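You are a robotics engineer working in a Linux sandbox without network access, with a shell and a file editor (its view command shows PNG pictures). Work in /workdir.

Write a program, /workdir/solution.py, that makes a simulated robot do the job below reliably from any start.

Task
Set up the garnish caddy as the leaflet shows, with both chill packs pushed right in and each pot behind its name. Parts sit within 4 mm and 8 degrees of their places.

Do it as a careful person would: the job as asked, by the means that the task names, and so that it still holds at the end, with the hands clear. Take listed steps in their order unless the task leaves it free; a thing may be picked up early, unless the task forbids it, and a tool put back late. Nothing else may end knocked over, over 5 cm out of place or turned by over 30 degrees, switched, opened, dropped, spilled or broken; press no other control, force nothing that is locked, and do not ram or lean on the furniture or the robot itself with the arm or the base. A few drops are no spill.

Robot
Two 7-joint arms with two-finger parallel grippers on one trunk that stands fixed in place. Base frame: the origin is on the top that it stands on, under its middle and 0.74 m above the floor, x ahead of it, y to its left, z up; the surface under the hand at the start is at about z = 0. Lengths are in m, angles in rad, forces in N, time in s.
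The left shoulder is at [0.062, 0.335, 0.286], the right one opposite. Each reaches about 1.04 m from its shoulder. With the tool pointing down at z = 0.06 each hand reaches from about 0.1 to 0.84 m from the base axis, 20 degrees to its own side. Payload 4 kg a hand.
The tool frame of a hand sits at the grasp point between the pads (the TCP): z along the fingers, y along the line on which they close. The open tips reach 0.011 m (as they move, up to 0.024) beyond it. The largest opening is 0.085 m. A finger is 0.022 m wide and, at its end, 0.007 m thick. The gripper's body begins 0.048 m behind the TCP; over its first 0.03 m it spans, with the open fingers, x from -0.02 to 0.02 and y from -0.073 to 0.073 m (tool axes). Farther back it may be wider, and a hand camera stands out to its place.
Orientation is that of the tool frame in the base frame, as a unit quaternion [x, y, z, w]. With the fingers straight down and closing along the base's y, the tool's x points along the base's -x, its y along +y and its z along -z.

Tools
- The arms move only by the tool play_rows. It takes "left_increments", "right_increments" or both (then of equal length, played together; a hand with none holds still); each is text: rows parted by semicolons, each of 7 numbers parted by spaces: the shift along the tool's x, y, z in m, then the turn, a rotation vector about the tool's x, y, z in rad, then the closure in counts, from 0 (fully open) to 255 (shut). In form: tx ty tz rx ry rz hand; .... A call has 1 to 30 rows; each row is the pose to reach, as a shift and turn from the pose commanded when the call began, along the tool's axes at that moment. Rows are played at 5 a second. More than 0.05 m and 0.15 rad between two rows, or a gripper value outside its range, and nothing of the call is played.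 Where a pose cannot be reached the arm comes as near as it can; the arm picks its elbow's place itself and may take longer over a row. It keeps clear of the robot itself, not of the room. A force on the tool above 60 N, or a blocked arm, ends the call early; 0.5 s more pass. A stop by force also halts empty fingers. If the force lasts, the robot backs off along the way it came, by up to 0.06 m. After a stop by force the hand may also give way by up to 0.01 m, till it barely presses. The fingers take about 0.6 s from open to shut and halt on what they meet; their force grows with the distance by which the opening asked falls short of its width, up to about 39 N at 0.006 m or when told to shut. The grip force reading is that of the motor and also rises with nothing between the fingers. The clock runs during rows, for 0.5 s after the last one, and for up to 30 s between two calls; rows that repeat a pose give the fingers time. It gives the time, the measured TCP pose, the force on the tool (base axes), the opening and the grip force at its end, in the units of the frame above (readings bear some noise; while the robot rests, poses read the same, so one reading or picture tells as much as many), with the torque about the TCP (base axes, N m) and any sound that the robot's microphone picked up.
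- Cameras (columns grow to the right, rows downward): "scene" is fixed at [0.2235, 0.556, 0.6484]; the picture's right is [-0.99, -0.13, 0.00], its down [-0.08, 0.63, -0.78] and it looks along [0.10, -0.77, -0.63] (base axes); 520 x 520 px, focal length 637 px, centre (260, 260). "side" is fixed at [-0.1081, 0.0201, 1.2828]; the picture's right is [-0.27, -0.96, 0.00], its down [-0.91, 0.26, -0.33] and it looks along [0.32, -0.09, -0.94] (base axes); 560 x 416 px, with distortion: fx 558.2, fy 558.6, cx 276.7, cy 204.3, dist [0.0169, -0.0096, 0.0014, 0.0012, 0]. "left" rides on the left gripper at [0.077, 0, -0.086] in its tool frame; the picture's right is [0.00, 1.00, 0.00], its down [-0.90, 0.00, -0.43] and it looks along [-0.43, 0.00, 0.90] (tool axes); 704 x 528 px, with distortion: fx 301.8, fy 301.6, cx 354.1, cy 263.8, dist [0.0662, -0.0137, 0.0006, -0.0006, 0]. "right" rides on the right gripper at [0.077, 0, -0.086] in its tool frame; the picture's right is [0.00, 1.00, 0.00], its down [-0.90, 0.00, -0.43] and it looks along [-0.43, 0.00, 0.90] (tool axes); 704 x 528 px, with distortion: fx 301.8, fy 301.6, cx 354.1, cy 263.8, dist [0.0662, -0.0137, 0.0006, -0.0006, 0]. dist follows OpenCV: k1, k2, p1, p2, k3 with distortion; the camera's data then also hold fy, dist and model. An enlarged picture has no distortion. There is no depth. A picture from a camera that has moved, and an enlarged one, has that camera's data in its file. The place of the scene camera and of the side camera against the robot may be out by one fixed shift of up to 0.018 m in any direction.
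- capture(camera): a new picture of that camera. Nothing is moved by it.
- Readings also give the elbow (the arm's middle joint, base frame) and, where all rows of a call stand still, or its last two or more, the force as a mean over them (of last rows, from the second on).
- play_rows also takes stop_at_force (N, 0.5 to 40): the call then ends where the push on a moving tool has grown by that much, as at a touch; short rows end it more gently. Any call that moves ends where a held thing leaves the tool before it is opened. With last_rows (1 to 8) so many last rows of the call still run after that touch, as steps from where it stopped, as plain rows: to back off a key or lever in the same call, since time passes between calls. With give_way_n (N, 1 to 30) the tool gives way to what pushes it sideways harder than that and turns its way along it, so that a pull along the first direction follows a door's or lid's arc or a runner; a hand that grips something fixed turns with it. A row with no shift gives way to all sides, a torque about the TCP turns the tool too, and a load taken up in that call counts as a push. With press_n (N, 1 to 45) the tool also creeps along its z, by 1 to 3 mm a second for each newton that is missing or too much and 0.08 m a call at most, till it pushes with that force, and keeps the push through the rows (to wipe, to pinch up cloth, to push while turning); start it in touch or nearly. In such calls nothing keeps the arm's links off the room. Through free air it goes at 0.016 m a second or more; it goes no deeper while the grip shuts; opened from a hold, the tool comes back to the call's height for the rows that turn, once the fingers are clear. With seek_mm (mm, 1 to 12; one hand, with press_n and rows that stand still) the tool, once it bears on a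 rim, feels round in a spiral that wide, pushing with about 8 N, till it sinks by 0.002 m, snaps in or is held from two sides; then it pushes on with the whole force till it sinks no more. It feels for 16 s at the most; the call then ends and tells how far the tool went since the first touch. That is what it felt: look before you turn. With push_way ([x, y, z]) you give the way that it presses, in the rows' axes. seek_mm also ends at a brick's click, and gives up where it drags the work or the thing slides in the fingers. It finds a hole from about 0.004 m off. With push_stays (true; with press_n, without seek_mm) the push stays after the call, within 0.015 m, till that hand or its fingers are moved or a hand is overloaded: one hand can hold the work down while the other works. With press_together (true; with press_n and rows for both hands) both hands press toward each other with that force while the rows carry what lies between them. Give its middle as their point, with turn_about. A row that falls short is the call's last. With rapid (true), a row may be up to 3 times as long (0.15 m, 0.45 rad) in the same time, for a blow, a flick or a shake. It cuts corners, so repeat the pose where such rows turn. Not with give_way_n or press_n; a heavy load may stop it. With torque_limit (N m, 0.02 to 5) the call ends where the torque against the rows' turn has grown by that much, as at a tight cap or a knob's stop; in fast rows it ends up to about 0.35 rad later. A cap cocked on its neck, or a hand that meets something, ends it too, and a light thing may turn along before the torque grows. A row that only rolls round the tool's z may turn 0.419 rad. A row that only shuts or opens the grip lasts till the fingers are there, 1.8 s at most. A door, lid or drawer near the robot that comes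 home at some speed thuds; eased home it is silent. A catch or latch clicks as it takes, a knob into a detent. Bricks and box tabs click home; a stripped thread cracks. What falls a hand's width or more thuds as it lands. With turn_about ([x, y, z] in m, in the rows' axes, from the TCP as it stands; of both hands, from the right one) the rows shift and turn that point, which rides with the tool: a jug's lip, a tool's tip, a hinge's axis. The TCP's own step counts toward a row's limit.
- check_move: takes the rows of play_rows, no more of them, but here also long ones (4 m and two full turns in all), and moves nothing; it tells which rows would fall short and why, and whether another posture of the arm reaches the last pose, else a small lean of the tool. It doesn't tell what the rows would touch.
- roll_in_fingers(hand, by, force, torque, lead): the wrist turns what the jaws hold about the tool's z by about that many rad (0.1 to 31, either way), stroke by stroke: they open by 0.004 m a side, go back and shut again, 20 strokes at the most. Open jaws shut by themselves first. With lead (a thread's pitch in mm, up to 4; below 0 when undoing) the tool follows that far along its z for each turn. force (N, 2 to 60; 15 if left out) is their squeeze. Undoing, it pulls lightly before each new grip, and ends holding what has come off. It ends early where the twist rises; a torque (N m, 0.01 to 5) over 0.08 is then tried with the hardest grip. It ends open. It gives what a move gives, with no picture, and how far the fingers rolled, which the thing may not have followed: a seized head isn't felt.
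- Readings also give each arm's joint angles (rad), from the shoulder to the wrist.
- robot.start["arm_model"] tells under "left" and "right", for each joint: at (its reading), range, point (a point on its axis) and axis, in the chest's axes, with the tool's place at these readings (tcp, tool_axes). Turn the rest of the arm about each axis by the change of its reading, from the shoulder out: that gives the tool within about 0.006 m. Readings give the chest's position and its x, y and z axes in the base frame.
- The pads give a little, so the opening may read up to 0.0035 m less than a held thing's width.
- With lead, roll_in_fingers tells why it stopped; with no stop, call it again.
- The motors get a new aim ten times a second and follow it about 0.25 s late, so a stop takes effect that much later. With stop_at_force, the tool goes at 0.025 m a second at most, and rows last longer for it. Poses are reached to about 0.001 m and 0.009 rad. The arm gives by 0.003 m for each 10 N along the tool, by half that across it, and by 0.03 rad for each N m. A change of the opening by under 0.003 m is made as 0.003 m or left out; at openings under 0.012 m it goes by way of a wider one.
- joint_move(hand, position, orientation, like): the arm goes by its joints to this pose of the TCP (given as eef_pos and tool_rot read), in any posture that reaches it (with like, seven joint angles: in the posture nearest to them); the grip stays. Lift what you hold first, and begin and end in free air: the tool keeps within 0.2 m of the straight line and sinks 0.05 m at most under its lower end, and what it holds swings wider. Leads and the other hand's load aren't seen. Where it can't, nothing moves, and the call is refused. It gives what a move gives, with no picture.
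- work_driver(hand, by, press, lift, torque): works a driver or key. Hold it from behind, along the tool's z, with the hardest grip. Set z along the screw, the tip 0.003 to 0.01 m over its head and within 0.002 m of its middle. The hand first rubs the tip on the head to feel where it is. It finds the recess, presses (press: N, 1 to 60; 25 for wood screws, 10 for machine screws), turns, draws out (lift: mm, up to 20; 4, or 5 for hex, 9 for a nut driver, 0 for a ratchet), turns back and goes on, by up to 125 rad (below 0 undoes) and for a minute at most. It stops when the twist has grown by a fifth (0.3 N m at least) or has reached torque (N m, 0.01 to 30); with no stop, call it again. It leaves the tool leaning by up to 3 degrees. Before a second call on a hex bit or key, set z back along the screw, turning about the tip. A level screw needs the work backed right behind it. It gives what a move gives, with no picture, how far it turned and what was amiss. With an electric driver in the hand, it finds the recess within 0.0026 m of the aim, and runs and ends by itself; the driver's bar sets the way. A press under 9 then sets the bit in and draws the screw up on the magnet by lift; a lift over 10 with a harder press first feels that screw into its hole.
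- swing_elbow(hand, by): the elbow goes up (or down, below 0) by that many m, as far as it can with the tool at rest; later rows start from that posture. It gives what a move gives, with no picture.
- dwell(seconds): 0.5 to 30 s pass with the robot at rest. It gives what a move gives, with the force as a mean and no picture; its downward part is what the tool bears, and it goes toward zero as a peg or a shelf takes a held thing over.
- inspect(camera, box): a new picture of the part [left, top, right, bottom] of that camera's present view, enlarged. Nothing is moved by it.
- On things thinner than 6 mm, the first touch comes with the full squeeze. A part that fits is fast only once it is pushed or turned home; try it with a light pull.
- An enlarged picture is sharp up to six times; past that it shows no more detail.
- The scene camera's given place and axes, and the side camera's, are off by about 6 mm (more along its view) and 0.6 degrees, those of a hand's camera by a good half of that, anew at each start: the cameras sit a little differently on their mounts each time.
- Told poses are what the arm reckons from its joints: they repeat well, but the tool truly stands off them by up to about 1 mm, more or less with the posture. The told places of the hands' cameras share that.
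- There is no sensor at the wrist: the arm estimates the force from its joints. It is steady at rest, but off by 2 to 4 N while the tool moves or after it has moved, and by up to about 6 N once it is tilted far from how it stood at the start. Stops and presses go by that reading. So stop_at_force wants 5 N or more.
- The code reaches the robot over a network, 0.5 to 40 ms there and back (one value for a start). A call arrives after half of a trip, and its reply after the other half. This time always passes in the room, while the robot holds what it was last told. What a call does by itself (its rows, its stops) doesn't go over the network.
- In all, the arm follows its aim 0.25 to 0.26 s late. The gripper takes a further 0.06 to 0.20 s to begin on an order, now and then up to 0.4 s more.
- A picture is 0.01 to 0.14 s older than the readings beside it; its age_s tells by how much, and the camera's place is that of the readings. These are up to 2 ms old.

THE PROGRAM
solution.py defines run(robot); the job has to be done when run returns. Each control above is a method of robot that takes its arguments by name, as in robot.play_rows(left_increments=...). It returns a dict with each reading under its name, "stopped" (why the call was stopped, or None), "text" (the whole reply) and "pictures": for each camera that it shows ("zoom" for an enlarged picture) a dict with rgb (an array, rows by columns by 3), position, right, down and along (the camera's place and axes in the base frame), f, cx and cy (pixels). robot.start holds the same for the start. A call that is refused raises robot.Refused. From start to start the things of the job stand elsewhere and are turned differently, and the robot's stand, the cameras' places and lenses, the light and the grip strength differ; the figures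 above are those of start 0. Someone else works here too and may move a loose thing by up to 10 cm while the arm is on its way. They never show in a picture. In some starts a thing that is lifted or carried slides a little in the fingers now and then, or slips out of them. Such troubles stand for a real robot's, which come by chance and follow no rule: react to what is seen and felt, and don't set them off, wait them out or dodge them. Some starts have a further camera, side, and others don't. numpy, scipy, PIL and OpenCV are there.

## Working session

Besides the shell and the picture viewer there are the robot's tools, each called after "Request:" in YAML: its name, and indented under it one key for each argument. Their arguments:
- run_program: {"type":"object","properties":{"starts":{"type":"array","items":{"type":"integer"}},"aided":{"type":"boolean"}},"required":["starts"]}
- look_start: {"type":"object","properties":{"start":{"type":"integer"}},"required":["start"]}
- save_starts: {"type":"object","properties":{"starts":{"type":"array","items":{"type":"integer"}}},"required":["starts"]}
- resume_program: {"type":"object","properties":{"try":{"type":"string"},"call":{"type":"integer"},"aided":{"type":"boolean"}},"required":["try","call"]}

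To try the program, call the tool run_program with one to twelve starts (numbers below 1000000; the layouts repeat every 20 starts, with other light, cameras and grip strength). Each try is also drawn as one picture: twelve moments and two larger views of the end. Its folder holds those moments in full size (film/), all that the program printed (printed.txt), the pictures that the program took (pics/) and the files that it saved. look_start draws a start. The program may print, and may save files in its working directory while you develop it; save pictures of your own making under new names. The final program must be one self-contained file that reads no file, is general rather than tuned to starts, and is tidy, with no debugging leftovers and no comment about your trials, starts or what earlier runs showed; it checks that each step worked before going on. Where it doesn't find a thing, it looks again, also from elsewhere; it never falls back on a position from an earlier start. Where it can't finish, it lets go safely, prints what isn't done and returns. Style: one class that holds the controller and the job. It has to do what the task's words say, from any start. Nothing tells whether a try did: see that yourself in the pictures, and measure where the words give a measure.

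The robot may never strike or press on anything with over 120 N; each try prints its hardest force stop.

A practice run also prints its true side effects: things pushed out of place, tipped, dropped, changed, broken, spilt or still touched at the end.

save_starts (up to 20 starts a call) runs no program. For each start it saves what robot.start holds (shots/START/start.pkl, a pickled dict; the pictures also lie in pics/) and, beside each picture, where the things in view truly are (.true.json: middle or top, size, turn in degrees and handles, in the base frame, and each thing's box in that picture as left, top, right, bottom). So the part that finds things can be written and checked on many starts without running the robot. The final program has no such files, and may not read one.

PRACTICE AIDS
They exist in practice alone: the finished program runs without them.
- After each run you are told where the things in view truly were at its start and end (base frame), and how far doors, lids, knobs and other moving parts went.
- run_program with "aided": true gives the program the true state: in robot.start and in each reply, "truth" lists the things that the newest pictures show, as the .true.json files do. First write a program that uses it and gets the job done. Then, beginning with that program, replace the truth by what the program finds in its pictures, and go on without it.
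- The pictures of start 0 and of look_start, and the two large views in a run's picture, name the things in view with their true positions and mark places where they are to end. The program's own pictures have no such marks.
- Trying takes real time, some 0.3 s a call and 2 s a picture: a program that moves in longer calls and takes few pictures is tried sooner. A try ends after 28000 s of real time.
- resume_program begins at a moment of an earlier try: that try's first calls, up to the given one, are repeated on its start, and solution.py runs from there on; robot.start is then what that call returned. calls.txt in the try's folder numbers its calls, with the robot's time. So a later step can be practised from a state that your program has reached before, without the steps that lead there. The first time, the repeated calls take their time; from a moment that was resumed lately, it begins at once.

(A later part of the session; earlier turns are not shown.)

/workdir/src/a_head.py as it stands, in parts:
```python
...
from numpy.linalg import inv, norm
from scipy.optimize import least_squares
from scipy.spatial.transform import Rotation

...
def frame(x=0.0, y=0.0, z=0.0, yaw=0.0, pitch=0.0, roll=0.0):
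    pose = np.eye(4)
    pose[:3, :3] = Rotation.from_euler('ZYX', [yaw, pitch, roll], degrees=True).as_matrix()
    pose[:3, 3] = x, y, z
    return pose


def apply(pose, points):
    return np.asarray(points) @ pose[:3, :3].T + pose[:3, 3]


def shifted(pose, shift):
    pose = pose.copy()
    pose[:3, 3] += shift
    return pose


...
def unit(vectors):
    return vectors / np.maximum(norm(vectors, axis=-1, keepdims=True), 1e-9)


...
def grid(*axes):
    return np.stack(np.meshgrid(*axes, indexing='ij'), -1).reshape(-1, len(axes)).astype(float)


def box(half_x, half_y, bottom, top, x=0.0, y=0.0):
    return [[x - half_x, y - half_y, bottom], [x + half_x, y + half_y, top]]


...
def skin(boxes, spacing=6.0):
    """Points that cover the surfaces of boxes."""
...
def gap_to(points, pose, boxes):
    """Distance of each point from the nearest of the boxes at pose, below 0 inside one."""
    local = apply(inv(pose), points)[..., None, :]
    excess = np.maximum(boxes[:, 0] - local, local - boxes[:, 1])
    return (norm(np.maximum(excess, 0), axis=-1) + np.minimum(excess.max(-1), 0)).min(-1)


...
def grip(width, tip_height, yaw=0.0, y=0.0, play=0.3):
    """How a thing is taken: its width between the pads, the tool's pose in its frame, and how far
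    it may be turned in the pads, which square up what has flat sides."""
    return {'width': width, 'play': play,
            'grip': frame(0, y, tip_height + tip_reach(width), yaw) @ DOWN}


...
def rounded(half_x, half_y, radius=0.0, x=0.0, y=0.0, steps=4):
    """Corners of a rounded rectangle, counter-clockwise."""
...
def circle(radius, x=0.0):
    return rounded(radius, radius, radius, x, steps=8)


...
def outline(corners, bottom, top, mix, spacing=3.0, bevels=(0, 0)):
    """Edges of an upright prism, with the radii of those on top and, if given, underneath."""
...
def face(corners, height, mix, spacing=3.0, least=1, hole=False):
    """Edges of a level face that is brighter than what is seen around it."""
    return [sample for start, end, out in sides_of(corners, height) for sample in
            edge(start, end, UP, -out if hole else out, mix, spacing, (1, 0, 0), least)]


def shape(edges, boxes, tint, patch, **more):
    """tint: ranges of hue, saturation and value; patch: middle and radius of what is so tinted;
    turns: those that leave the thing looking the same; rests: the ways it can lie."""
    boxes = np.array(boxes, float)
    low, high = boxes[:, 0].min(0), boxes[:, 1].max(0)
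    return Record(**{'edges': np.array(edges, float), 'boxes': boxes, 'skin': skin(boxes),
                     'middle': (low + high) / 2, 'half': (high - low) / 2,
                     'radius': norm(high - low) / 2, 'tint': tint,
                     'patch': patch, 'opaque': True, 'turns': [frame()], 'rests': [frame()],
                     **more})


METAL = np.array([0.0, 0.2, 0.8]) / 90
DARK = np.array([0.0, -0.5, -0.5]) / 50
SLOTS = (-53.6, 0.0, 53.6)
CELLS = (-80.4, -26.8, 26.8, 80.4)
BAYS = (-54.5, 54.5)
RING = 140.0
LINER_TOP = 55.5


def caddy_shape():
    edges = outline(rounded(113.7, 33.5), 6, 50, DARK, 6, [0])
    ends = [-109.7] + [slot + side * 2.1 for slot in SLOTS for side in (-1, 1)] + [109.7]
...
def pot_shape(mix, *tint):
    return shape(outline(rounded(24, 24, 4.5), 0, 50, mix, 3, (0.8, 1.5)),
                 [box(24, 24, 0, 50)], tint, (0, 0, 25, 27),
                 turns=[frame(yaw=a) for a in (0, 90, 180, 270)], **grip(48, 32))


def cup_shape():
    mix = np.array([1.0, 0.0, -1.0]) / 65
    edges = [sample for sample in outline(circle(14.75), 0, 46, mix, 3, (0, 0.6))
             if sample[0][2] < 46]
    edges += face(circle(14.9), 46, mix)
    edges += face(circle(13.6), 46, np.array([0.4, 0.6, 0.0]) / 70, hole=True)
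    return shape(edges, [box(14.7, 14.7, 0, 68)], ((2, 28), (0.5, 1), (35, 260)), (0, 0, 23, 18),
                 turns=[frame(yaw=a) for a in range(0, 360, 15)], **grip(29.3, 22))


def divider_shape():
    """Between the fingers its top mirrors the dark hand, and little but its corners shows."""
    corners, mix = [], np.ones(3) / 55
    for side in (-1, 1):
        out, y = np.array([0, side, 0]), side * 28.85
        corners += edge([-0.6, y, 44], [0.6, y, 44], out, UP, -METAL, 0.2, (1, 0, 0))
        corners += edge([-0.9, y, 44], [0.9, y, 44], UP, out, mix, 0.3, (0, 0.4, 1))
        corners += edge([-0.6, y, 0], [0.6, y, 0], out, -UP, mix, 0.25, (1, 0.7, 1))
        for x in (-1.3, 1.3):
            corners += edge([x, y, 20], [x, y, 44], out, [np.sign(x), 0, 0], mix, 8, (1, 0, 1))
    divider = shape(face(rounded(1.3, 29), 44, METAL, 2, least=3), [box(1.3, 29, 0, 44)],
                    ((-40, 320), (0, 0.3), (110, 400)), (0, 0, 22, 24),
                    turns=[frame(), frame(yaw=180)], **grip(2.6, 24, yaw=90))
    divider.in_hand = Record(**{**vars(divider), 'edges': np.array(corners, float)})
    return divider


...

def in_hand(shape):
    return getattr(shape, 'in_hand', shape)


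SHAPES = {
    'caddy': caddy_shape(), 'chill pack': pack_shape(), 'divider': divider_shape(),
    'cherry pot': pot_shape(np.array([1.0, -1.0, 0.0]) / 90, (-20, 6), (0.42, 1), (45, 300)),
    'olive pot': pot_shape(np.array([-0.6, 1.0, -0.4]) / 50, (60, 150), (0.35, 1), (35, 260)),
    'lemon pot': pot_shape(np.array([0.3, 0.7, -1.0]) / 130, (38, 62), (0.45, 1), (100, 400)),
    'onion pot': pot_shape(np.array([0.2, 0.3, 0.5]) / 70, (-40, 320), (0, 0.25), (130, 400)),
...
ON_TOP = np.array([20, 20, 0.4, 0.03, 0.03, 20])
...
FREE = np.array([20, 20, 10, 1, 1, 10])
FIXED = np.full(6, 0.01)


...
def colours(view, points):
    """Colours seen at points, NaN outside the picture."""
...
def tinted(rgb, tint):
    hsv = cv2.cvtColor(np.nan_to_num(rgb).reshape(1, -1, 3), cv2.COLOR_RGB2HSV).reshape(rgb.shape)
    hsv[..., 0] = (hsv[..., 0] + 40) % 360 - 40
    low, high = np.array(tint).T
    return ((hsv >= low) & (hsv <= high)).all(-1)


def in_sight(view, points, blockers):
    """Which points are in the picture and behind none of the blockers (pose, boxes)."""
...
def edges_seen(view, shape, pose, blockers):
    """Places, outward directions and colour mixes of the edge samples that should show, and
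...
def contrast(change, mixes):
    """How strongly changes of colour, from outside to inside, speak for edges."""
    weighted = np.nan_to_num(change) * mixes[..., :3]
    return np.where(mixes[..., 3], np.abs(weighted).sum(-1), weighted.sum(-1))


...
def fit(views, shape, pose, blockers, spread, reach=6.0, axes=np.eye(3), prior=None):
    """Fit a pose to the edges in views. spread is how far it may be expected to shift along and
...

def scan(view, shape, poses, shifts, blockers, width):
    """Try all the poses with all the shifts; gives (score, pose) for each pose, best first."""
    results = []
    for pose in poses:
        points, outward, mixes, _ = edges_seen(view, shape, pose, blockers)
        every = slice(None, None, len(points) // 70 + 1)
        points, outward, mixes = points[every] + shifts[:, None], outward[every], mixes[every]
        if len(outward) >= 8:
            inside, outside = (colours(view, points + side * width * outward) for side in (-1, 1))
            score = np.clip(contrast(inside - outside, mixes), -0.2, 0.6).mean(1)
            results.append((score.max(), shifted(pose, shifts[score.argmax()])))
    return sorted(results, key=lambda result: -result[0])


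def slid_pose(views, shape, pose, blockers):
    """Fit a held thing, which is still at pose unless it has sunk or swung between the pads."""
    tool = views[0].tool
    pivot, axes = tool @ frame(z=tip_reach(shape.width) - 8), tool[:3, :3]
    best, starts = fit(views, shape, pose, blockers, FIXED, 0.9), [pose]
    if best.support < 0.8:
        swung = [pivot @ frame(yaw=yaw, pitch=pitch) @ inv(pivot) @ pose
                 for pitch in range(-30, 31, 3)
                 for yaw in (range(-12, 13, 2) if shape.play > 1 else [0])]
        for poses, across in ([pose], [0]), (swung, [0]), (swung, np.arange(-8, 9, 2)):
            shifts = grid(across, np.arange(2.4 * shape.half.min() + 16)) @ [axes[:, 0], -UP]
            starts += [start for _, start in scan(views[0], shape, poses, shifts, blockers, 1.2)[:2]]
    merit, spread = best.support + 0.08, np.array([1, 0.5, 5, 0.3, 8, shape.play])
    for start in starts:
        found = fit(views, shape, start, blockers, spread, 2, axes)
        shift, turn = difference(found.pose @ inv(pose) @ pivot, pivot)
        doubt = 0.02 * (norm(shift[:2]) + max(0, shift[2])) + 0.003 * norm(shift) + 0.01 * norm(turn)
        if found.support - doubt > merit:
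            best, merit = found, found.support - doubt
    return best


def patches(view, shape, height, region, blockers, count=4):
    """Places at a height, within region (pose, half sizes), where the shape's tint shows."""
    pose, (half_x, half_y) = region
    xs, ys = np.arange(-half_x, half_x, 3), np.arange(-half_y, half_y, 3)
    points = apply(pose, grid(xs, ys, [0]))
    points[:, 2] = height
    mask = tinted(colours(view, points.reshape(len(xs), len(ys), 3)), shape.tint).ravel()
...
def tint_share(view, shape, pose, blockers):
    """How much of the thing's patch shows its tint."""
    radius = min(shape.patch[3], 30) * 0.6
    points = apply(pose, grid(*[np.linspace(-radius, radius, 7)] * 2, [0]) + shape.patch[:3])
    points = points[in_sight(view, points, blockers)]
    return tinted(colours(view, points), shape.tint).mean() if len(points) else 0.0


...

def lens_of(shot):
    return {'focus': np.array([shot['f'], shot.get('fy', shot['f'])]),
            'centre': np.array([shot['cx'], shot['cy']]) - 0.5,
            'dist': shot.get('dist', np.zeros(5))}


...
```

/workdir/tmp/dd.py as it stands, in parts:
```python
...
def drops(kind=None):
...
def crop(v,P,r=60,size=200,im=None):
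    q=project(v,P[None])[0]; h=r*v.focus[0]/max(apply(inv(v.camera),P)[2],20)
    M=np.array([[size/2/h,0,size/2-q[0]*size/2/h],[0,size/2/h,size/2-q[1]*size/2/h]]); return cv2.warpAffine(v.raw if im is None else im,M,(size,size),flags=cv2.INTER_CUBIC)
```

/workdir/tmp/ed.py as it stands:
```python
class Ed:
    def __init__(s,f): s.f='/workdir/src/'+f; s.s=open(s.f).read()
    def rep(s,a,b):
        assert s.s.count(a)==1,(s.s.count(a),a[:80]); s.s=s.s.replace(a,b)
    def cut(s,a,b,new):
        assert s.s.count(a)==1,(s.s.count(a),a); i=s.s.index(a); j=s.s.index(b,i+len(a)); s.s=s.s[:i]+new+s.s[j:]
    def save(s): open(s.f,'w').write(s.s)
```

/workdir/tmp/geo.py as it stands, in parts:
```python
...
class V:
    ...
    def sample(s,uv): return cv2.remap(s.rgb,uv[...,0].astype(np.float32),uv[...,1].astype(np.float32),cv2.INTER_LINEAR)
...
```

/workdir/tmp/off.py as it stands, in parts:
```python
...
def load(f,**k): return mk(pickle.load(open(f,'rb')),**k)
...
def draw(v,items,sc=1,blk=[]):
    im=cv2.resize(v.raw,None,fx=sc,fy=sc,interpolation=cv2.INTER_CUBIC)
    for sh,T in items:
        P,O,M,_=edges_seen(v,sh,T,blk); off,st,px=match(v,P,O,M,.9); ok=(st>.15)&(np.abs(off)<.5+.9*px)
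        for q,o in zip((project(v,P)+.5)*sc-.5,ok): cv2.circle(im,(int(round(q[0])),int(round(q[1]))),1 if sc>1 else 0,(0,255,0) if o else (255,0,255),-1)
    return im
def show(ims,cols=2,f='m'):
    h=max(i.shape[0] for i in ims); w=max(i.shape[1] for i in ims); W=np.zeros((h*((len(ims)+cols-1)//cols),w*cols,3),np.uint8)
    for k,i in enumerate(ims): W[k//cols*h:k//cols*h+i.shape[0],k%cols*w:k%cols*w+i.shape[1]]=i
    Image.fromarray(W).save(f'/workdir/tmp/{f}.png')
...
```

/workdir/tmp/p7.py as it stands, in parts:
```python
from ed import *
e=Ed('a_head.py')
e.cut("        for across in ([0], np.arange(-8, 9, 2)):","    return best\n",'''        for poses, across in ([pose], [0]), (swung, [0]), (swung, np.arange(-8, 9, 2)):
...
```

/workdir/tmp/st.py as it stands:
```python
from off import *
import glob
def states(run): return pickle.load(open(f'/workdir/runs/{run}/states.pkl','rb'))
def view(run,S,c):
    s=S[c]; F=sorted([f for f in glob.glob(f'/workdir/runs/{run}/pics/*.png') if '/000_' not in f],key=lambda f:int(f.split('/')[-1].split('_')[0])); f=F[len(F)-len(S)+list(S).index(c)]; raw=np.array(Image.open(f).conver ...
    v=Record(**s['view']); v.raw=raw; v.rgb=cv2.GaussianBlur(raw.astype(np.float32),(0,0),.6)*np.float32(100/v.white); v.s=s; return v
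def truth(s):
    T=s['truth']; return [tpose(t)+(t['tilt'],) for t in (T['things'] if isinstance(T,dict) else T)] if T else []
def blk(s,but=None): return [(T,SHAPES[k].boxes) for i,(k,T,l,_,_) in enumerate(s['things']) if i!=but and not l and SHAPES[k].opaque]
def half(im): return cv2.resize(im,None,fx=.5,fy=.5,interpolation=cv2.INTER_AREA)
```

View /workdir/tmp/m.png

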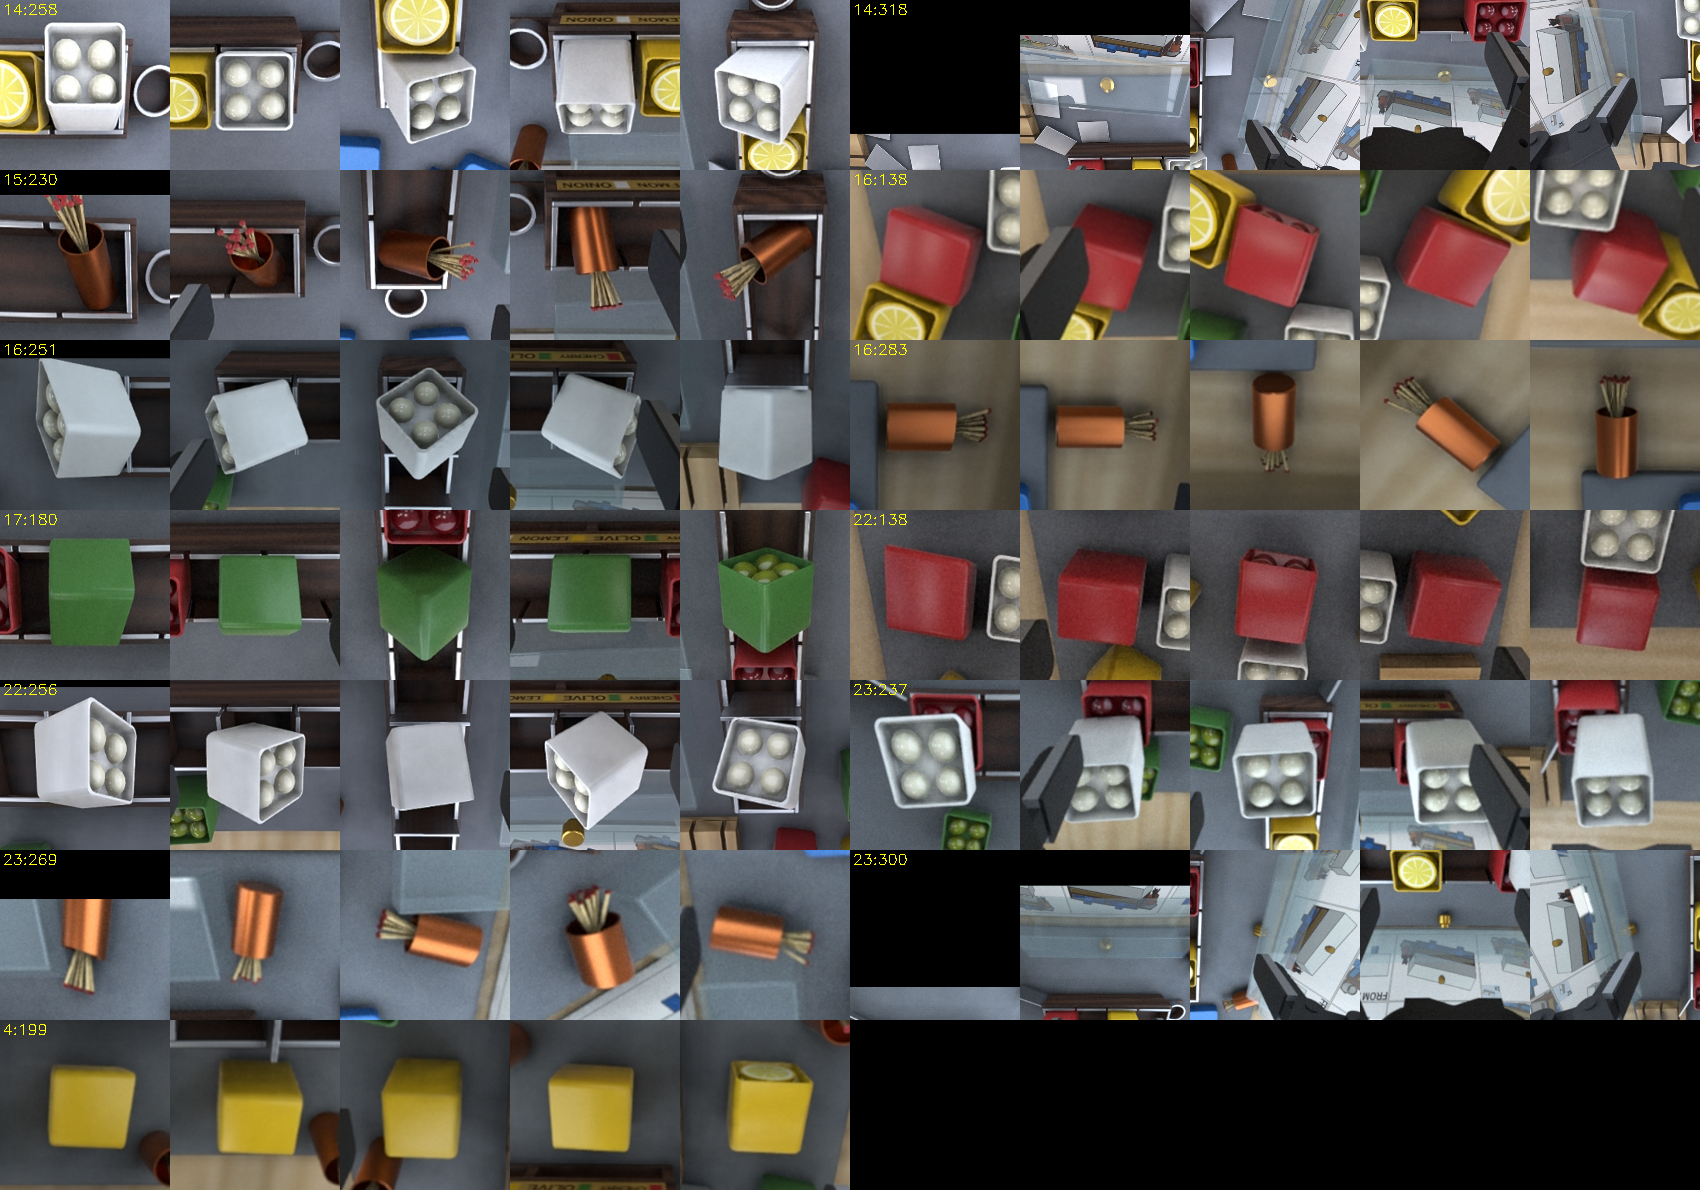

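```bash
cd /workdir/tmp && cp -r ../src ../src_v13 && cat > e30.py <<'E'
from ed import Ed
e=Ed('a_head.py')
e.rep("from scipy.optimize import least_squares\n","from scipy.ndimage import gaussian_filter, maximum_filter\nfrom scipy.optimize import least_squares\n")
e.cut("def shape(edges, boxes, tint, patch, **more):","METAL =",'''def shape(edges, boxes, tint, patch, **more):
    """tint: ranges of hue, saturation and value; patch: middle and radius of what is so tinted;
    turns: those that leave the thing the same; flips: those that leave its outline the same;
    mouth: half the width and the height of an open top; tilt: how far it has to be tipped to
    show every outline that it can come to rest with."""
    boxes = np.array(boxes, float)
    low, high = boxes[:, 0].min(0), boxes[:, 1].max(0)
    return Record(**{'edges': np.array(edges, float), 'boxes': boxes, 'skin': skin(boxes),
                     'middle': (low + high) / 2, 'half': (high - low) / 2,
                     'radius': norm(high - low) / 2, 'tint': tint, 'patch': np.array(patch, float),
                     'opaque': True, 'turns': [frame()], 'flips': [frame()], 'mouth': None,
                     'tilt': 36, 'in_hand': None, 'fallen': None, **more})


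def with_edges(shape, edges):
    return Record(**{**vars(shape), 'edges': np.array(edges, float)})


def flips_about(height, *turns):
    return [frame(z=height, pitch=pitch, roll=roll) @ frame(z=-height) for pitch, roll in turns]


''')
e.rep('''                 turns=[frame(yaw=a) for a in (0, 90, 180, 270)], **grip(48, 32))''',
'''                 turns=[frame(yaw=a) for a in (0, 90, 180, 270)], mouth=(17, 48), tilt=54,
                 flips=flips_about(25, (0, 0), (90, 0), (-90, 0), (0, 90), (0, -90), (180, 0)),
                 **grip(48, 32))''')
e.cut("def cup_shape():","def divider_shape",'''def cup_shape():
    mix = np.array([1.0, 0.0, -1.0]) / 65
    tube = outline(circle(14.75), 0, 46, mix, 3, (0, 0.6))
    edges = [sample for sample in tube if sample[0][2] < 46] + face(circle(14.9), 46, mix)
    edges += face(circle(13.6), 46, np.array([0.4, 0.6, 0.0]) / 70, hole=True)
    cup = shape(edges, [box(14.7, 14.7, 0, 68)], ((2, 28), (0.5, 1), (35, 260)), (0, 0, 23, 18),
                turns=[frame(yaw=a) for a in range(0, 360, 15)], mouth=(8, 46), tilt=90,
                flips=flips_about(23, (0, 0), (180, 0)), **grip(29.3, 22))
    cup.fallen = with_edges(cup, tube)
    return cup


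''')
e.rep('''    divider.in_hand = Record(**{**vars(divider), 'edges': np.array(corners, float)})
''','''    divider.in_hand = with_edges(divider, corners)
    plate = np.array(outline(rounded(1.3, 29), 0, 44, np.ones(3) / 110, 3, (0, 0)))
    plate[:, 5] = 0, 0.3, 1
    divider.fallen = with_edges(divider, plate)
''')
e.rep('''def in_hand(shape):
    return getattr(shape, 'in_hand', shape)


''','')
e.cut("def scan(view, shape, poses","def slid_pose",'''def scan(views, shape, poses, shifts, blockers, width):
    """Try all the poses with all the shifts; gives (score, pose) for each pose, best first."""
    results = []
    for pose in poses:
        score = np.zeros(len(shifts))
        for view in views:
            points, outward, mixes, _ = edges_seen(view, shape, pose, blockers)
            every = slice(None, None, len(points) // (70 if len(views) == 1 else 30) + 1)
            points, outward, mixes = points[every] + shifts[:, None], outward[every], mixes[every]
            if len(outward) >= 8:
                change = (colours(view, points - width * outward)
                          - colours(view, points + width * outward))
                score += np.clip(contrast(change, mixes), -0.2, 0.6).mean(1)
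        if score.any():
            results.append((score.max(), shifted(pose, shifts[score.argmax()])))
    return sorted(results, key=lambda result: -result[0])


''')
e.rep("scan(views[0], shape, poses, shifts, blockers, 1.2)[:2]]","scan(views[:1], shape, poses, shifts, blockers, 1.2)[:2]]")
e.cut("    results = []\n    for index, rest in enumerate(shape.rests):","def lens_of",'''    results = []
    for place in patches(view, shape, level + shape.patch[2], region, blockers):
        poses = [frame(*place, yaw) @ frame(*-shape.patch[:3])
                 for yaw in np.arange(0, 360 / len(shape.turns), stride)]
        for _, pose in scan([view], shape, poses, shifts, blockers, 2.5)[:2]:
            found = fit([view], shape, pose, blockers, ON_TOP, 5)
            found.merit = (found.support * min(1, found.share / 0.6)
                           * min(1, tint_share(view, shape, found.pose, blockers) / 0.4))
            found.level, found.holder = level, None
            results.append(found)
    return sorted(results, key=lambda found: -found.merit)


def openness(views, shape, pose, blockers):
    """How restless the colours are where the thing's mouth should be; closed faces are even.
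    None if no view shows that face."""
    half, height = shape.mouth
    points = apply(pose, grid(*[np.linspace(-half, half, 9)] * 2, [height]))
    values = []
    for view in views:
        facing = unit(view.camera[:3, 3] - points[40]) @ pose[:3, 2]
        if facing > 0.25 and in_sight(view, points, blockers).mean() > 0.9:
            rgb = colours(view, points).reshape(9, 9, 3)
            bends = [np.abs(np.diff(rgb, 2, axis)).ravel() for axis in (0, 1)]
            values.append(np.nanmean(np.concatenate(bends)) / np.nanmean(rgb))
    return np.median(values) if values else None


def lump_poses(views, shape, around, solids):
    """Rough poses of a tinted thing that may lie any way up, where all views show its tint."""
    span = np.arange(-220, 221, 5)
    points = grid(around[0] + span, around[1] + span, np.arange(5, 126, 5))
    votes = [np.where(np.isnan(rgb[..., 0]), 0.55, tinted(rgb, shape.tint))
             for rgb in (colours(view, points.reshape(len(span) ** 2, -1, 3)) for view in views)]
    hull = np.mean(votes, axis=0).ravel() ** 4
    for pose, boxes in solids:
        likely = np.flatnonzero(hull > 0.1)
        hull[likely[gap_to(points[likely], pose, boxes) < 3]] = 0
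    hull = gaussian_filter(hull.reshape(len(span), len(span), -1), min(shape.patch[3], 27) / 10,
                           mode='constant')
    peaks = np.flatnonzero((hull == maximum_filter(hull, 9)) & (hull > 0.5 * hull.max()))
    turns = [frame(yaw=way, pitch=tilt) @ frame(yaw=yaw - way)
             for tilt in range(0, shape.tilt + 1, 18)
             for way in np.linspace(0, 360, int(19 * np.sin(np.radians(tilt))) + 1, endpoint=False)
             for yaw in np.arange(0, 360 / len(shape.turns), 15 if shape.radius < 50 else 10)]
    shifts = grid([-6, -3, 0, 3, 6], [-6, -3, 0, 3, 6], [-12, -6, 0, 6, 12])
    for peak in sorted(peaks, key=lambda k: -hull.flat[k])[:3]:
        poses = [frame(*points[peak]) @ turn @ frame(*-shape.patch[:3]) for turn in turns]
        yield [pose for _, pose in scan(views, shape, poses, shifts, [], 3)[:5]]


def line_scores(views, starts, ends):
    """How well the views show edges along straight lines."""
    points = starts[:, None] + np.linspace(0.1, 0.9, 7)[:, None] * (ends - starts)[:, None]
    score = 0
    for view in views:
        across = 1.4 * unit(np.cross(ends - starts, starts - view.camera[:3, 3]))[:, None]
        change = np.nan_to_num(colours(view, points + across) - colours(view, points - across))
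        score += np.minimum(np.abs(change).mean(-1) / 25, 1).mean(1)
    return score / len(views)


def straight_edges(views, around, length, solids):
    """Straight edges of about a length, placed in space where the other views show them too."""
    heights, found = grid(*[np.arange(0, 120, 2.5)] * 2)[..., None], []
    for view in views:
        grey = np.clip(18 * np.sqrt(view.rgb.mean(-1)), 0, 255).astype(np.uint8)
        pixels = cv2.createLineSegmentDetector().detect(grey)[0].reshape(-1, 2, 2)
        pixels = pixels[norm(pixels[:, 0] - pixels[:, 1], axis=1) > 18]
        flat = (pixels - view.centre) / view.focus
        flat = cv2.undistortPoints(flat.reshape(-1, 1, 2), np.eye(3), np.asarray(view.dist))
        eye = view.camera[:3, 3]
        for rays in np.c_[flat[:, 0], np.ones(len(flat))].reshape(-1, 2, 3) @ view.camera[:3, :3].T:
            ends = eye + rays * (heights - eye[2]) / np.minimum(rays[:, 2:], -1e-3)
            ends = ends[(np.abs(norm(ends[:, 0] - ends[:, 1], axis=1) - length + 2) < 4.5)
                        & (norm(ends.mean(1)[:, :2] - around[:2], axis=1) < 150)]
            if len(ends):
                scores = line_scores(views, ends[:, 0], ends[:, 1])
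                line = np.linspace(*ends[scores.argmax()], 5)
                gaps = np.min([gap_to(line, pose, boxes) for pose, boxes in solids], axis=0)
                if np.median(gaps) > 1.5:
                    found.append((scores.max(), line[[0, -1]]))
    return [line for _, line in sorted(found, key=lambda item: -item[0])[:40]]


def plate_poses(views, shape, around, solids):
    """Rough poses of a divider that has a straight edge in the views for one of its sides."""
    corners = np.array([[0, -29, 0], [0, 29, 0], [0, 29, 44], [0, -29, 44]])
    results = []
    for length, side in (58, frame()), (44, frame(roll=90) @ frame(y=29, z=-22)):
        for start, end in straight_edges(views, around, length, solids):
            x, y, z = unit(end - start)
            base = frame(*(start + end) / 2, np.degrees(np.arctan2(-x, y)), 0,
                         np.degrees(np.arcsin(z)))
            poses = [base @ frame(y=slide, pitch=swing) @ side
                     for slide in (-2.5, 0, 2.5) for swing in range(0, 360, 4)]
            points = np.array([apply(pose, corners) for pose in poses])
            scores = line_scores(views, points.reshape(-1, 3),
                                 np.roll(points, 1, axis=1).reshape(-1, 3))
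            scores = np.log(scores.reshape(-1, 4) + 0.05).sum(1) - 9 * (points[..., 2].min(1) < -3)
            results.append((scores.max(), poses[scores.argmax()]))
    poses = [pose for _, pose in sorted(results, key=lambda result: -result[0])]
    return poses[:8], poses[8:24]


def fallen_pose(views, shape, around, solids, blockers):
    """Fit a thing that may lie any way up near a place, clear of the solids; or None."""
    rough = plate_poses if shape is SHAPES['divider'] else lump_poses
    look, best = shape.fallen or shape, None
    for poses in rough(views, look, around, solids):
        for pose in poses:
            found = fit(views, look, pose, blockers, LOOSE, 5)
            points = apply(found.pose, shape.skin)
            gap = min(gap_to(points, pose, boxes).min() for pose, boxes in solids)
            found.merit = (found.support * min(1, found.share / 0.6)
                           - 0.08 * max(0, abs(min(gap, points[:, 2].min())) - 3))
            if best is None or found.merit > best.merit:
                best = found
        if best and best.merit > 0.7:
            break
    if best is None or best.merit < 0.5:
        return None
    if shape.mouth:
        poses = [best.pose @ flip for flip in shape.flips]
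        values = [openness(views, shape, pose, blockers) for pose in poses]
        pose = poses[np.argmax([OPEN if value is None else value for value in values])]
        best.values = values
        best.pose = fit(views, look, pose, blockers, LOOSE, 2).pose
    return best


''')
e.rep("FIXED = np.full(6, 0.01)\n","LOOSE = np.full(6, 20.0)\nFIXED = np.full(6, 0.01)\nOPEN = 0.06\n")
e.save()
E
python3 e30.py && cat > t22.py <<'E'
from dd import *
import a_head
kind=sys.argv[1]; sel=sys.argv[2:]
D=[d for d in drops() if kind in d.kind and (not sel or d.name in sel)]; ims=[]; R={}
for d in D:
    V=[view(d.run,d.S,c) for c in d.calls]; s=d.s; sh=SHAPES[d.kind]
    known=[(k,T) for i,(k,T,l,_,_) in enumerate(s['things']) if i!=d.index and not l]
    # things dropped earlier in the same try were never found again; take them from earlier results
    solids=[(T,SHAPES[k].boxes) for k,T in known]+[(s['board'],SHAPES['board'].boxes)]
    try: R=pickle.load(open('fallen.pkl','rb'))
    except Exception: R={}
    extra=[(p,SHAPES[k].boxes) for n,(k,p,i) in R.items() if n.split(':')[0]==d.name.split(':')[0] and int(n.split(':')[1])<d.calls[0] and s['things'][i][2]]
    t=time.time(); f=fallen_pose(V,sh,d.P,solids+extra,blk(s,d.index)+extra); t=time.time()-t
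    if f is None: print(d.name,d.kind,'NONE',round(t,1)); continue
    m=apply(f.pose,sh.middle); tilt=np.degrees(np.arccos(np.clip(f.pose[2,2],-1,1)))
    print(d.name,d.kind,'merit %.2f sup %.2f'%(f.merit,f.support),'err',(m-d.centre).round(1),'tilt %.0f true %d'%(tilt,d.tilt),'t %.1f'%t,[None if v is None else round(float(v),3) for v in getattr(f,'values',[])],flush=True)
    if norm(m-d.centre)<6: R[d.name]=(d.kind,f.pose,d.index); pickle.dump(R,open('fallen.pkl','wb'))
    row=[crop(v,d.centre,130 if d.kind=='hood' else 60,170,draw(v,[(sh.fallen or sh,f.pose)],1,blk(s,d.index))) for v in V]
    cv2.putText(row[0],d.name,(2,14),0,.5,(255,255,0)); ims+=row+[row[0]*0]*(5-len(row))
show(ims,10,'m_'+kind)
E
(timeout 550 python3 t22.py divider > o1.txt 2>&1 &) ; timeout 550 python3 t22.py pot; cat o1.txt
```

```text
14:180 olive pot merit 0.80 sup 0.80 err [ 0.4 -0.3  0.8] tilt 1 true 0 t 3.0 [0.499, 0.059, 0.038, None, 0.037, None]
14:258 onion pot merit 0.86 sup 0.86 err [-0.6  0.4  2.1] tilt 30 true 25 t 2.4 [0.288, None, 0.022, 0.044, None, None]
16:138 cherry pot merit 0.67 sup 0.67 err [-0.5  0.3 -0.5] tilt 89 true 90 t 2.6 [0.033, None, 0.042, 0.049, None, None]
16:170 olive pot merit 0.85 sup 0.85 err [-0.7  0.3  0.7] tilt 1 true 0 t 2.9 [0.513, 0.034, 0.025, 0.031, 0.031, None]
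16:217 lemon pot merit 0.89 sup 0.94 err [ 0.4 -1.4  0.6] tilt 2 true 0 t 2.0 [0.303, None, 0.025, None, 0.027, None]
16:251 onion pot merit 0.98 sup 0.98 err [-1.  -0.2 -0.4] tilt 56 true 56 t 3.2 [0.323, None, 0.012, 0.009, None, None]
17:180 olive pot merit 0.62 sup 0.62 err [-0.7 -0.4  0.6] tilt 91 true 90 t 2.4 [0.035, None, 0.041, 0.36, 0.093, None]
17:245 onion pot merit 0.99 sup 0.99 err [ 0.1 -0.1  0.7] tilt 0 true 0 t 4.5 [0.279, None, None, 0.023, 0.017, None]
19:138 cherry pot merit 0.93 sup 0.93 err [-0.  -0.   0.9] tilt 1 true 0 t 2.4 [0.699, 0.054, 0.077, 0.094, 0.041, None]
19:170 olive pot merit 0.79 sup 0.79 err [0.6 0.1 0.8] tilt 2 true 0 t 2.4 [0.522, 0.058, 0.046, 0.084, 0.055, None]
19:218 lemon pot merit 0.89 sup 0.89 err [-0.9  0.7  0.9] tilt 0 true 0 t 1.8 [0.286, None, None, None, 0.027, None]
19:248 onion pot merit 0.99 sup 0.99 err [-0.8  0.9  0.6] tilt 1 true 0 t 1.7 [0.276, None, 0.029, 0.018, None, None]
20:180 olive pot merit 0.84 sup 0.84 err [-0.   0.5  1. ] tilt 1 true 0 t 2.4 [0.543, 0.064, 0.043, 0.07, 0.045, None]
22:138 cherry pot NONE 2.1
22:170 olive pot merit 0.90 sup 0.90 err [ 0.2 -0.5  0.5] tilt 0 true 0 t 2.3 [0.577, 0.088, 0.064, 0.069, 0.063, None]
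22:222 lemon pot merit 0.99 sup 0.99 err [-0.4  0.6  1.1] tilt 1 true 0 t 2.8 [0.294, 0.031, 0.02, 0.028, 0.026, None]
22:256 onion pot merit 0.98 sup 0.98 err [-0.  -0.6  0. ] tilt 52 true 52 t 2.3 [0.312, 0.011, None, 0.019, 0.013, None]
23:237 onion pot merit 0.99 sup 0.99 err [ 1.  -0.3  0.8] tilt 1 true 0 t 2.7 [0.319, None, 0.061, 0.017, 0.019, None]
4:147 olive pot merit 0.91 sup 0.91 err [0.4 0.7 0.7] tilt 0 true 0 t 2.4 [0.514, 0.072, 0.048, 0.054, 0.057, None]
4:199 lemon pot NONE 2.2
4:233 onion pot merit 0.96 sup 0.96 err [0.9 0.5 1. ] tilt 2 true 0 t 3.0 [0.28, 0.093, 0.033, 0.023, 0.025, None]
14:60 divider merit 0.97 sup 0.97 err [-0.2 -1.4  0.1] tilt 92 true 90 t 7.5 []
14:92 divider merit 0.87 sup 0.87 err [ -74.2 -120.3   14.9] tilt 170 true 25 t 6.2 []
14:124 divider merit 0.96 sup 0.96 err [56.3  3.1 -8.5] tilt 90 true 112 t 6.2 []
15:134 divider NONE 6.0
15:166 divider merit 0.98 sup 0.98 err [ 0.1 -1.   0.4] tilt 74 true 75 t 6.6 []
15:198 divider merit 0.93 sup 0.93 err [  25.3 -134.4  -26. ] tilt 168 true 32 t 6.9 []
17:60 divider merit 0.96 sup 0.96 err [-0.4  0.4  0.7] tilt 127 true 56 t 6.6 []
17:92 divider merit 0.88 sup 0.88 err [-0.3 -0.2 15.7] tilt 177 true 0 t 8.4 []
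```

```bash
cd /workdir/tmp && sleep 60; cat o1.txt | tail -10
```

```text
17:60 divider merit 0.96 sup 0.96 err [-0.4  0.4  0.7] tilt 127 true 56 t 6.6 []
17:92 divider merit 0.88 sup 0.88 err [-0.3 -0.2 15.7] tilt 177 true 0 t 8.4 []
17:124 divider merit 0.96 sup 0.96 err [-0.1 -0.6 -0.3] tilt 89 true 90 t 8.3 []
18:140 divider merit 0.96 sup 0.96 err [ 0.2 -0.3  1.1] tilt 74 true 104 t 7.5 []
18:168 divider merit 0.88 sup 0.88 err [ 3.3  0.3 -1.6] tilt 174 true 0 t 4.7 []
18:196 divider merit 0.84 sup 0.84 err [-42.6 -13.5  15.3] tilt 175 true 3 t 4.7 []
20:60 divider merit 0.94 sup 0.94 err [ 0.1 -0.4  1. ] tilt 82 true 97 t 8.5 []
20:92 divider merit 0.72 sup 0.72 err [ 1.8 -6.7 14.8] tilt 174 true 0 t 9.9 []
20:124 divider merit 0.98 sup 0.98 err [ 0.6 -0.7 -0.5] tilt 84 true 94 t 8.4 []
23:60 divider merit 0.93 sup 0.93 err [ -69.4 -165.9   12.8] tilt 170 true 0 t 11.0 []
```

View /workdir/tmp/m_divider.png

```text
The path /workdir/tmp/m_divider.png does not exist. Please provide a valid path.
```

```bash
cd /workdir/tmp && sleep 30; cat o1.txt | tail -3
```

```text
23:60 divider merit 0.93 sup 0.93 err [ -69.4 -165.9   12.8] tilt 170 true 0 t 11.0 []
23:92 divider merit 0.92 sup 0.92 err [ 2.1 -0.3 -2.4] tilt 179 true 0 t 7.9 []
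23:124 divider merit 0.89 sup 0.98 err [-36.6  -6.9  10.9] tilt 179 true 0 t 8.6 []
```

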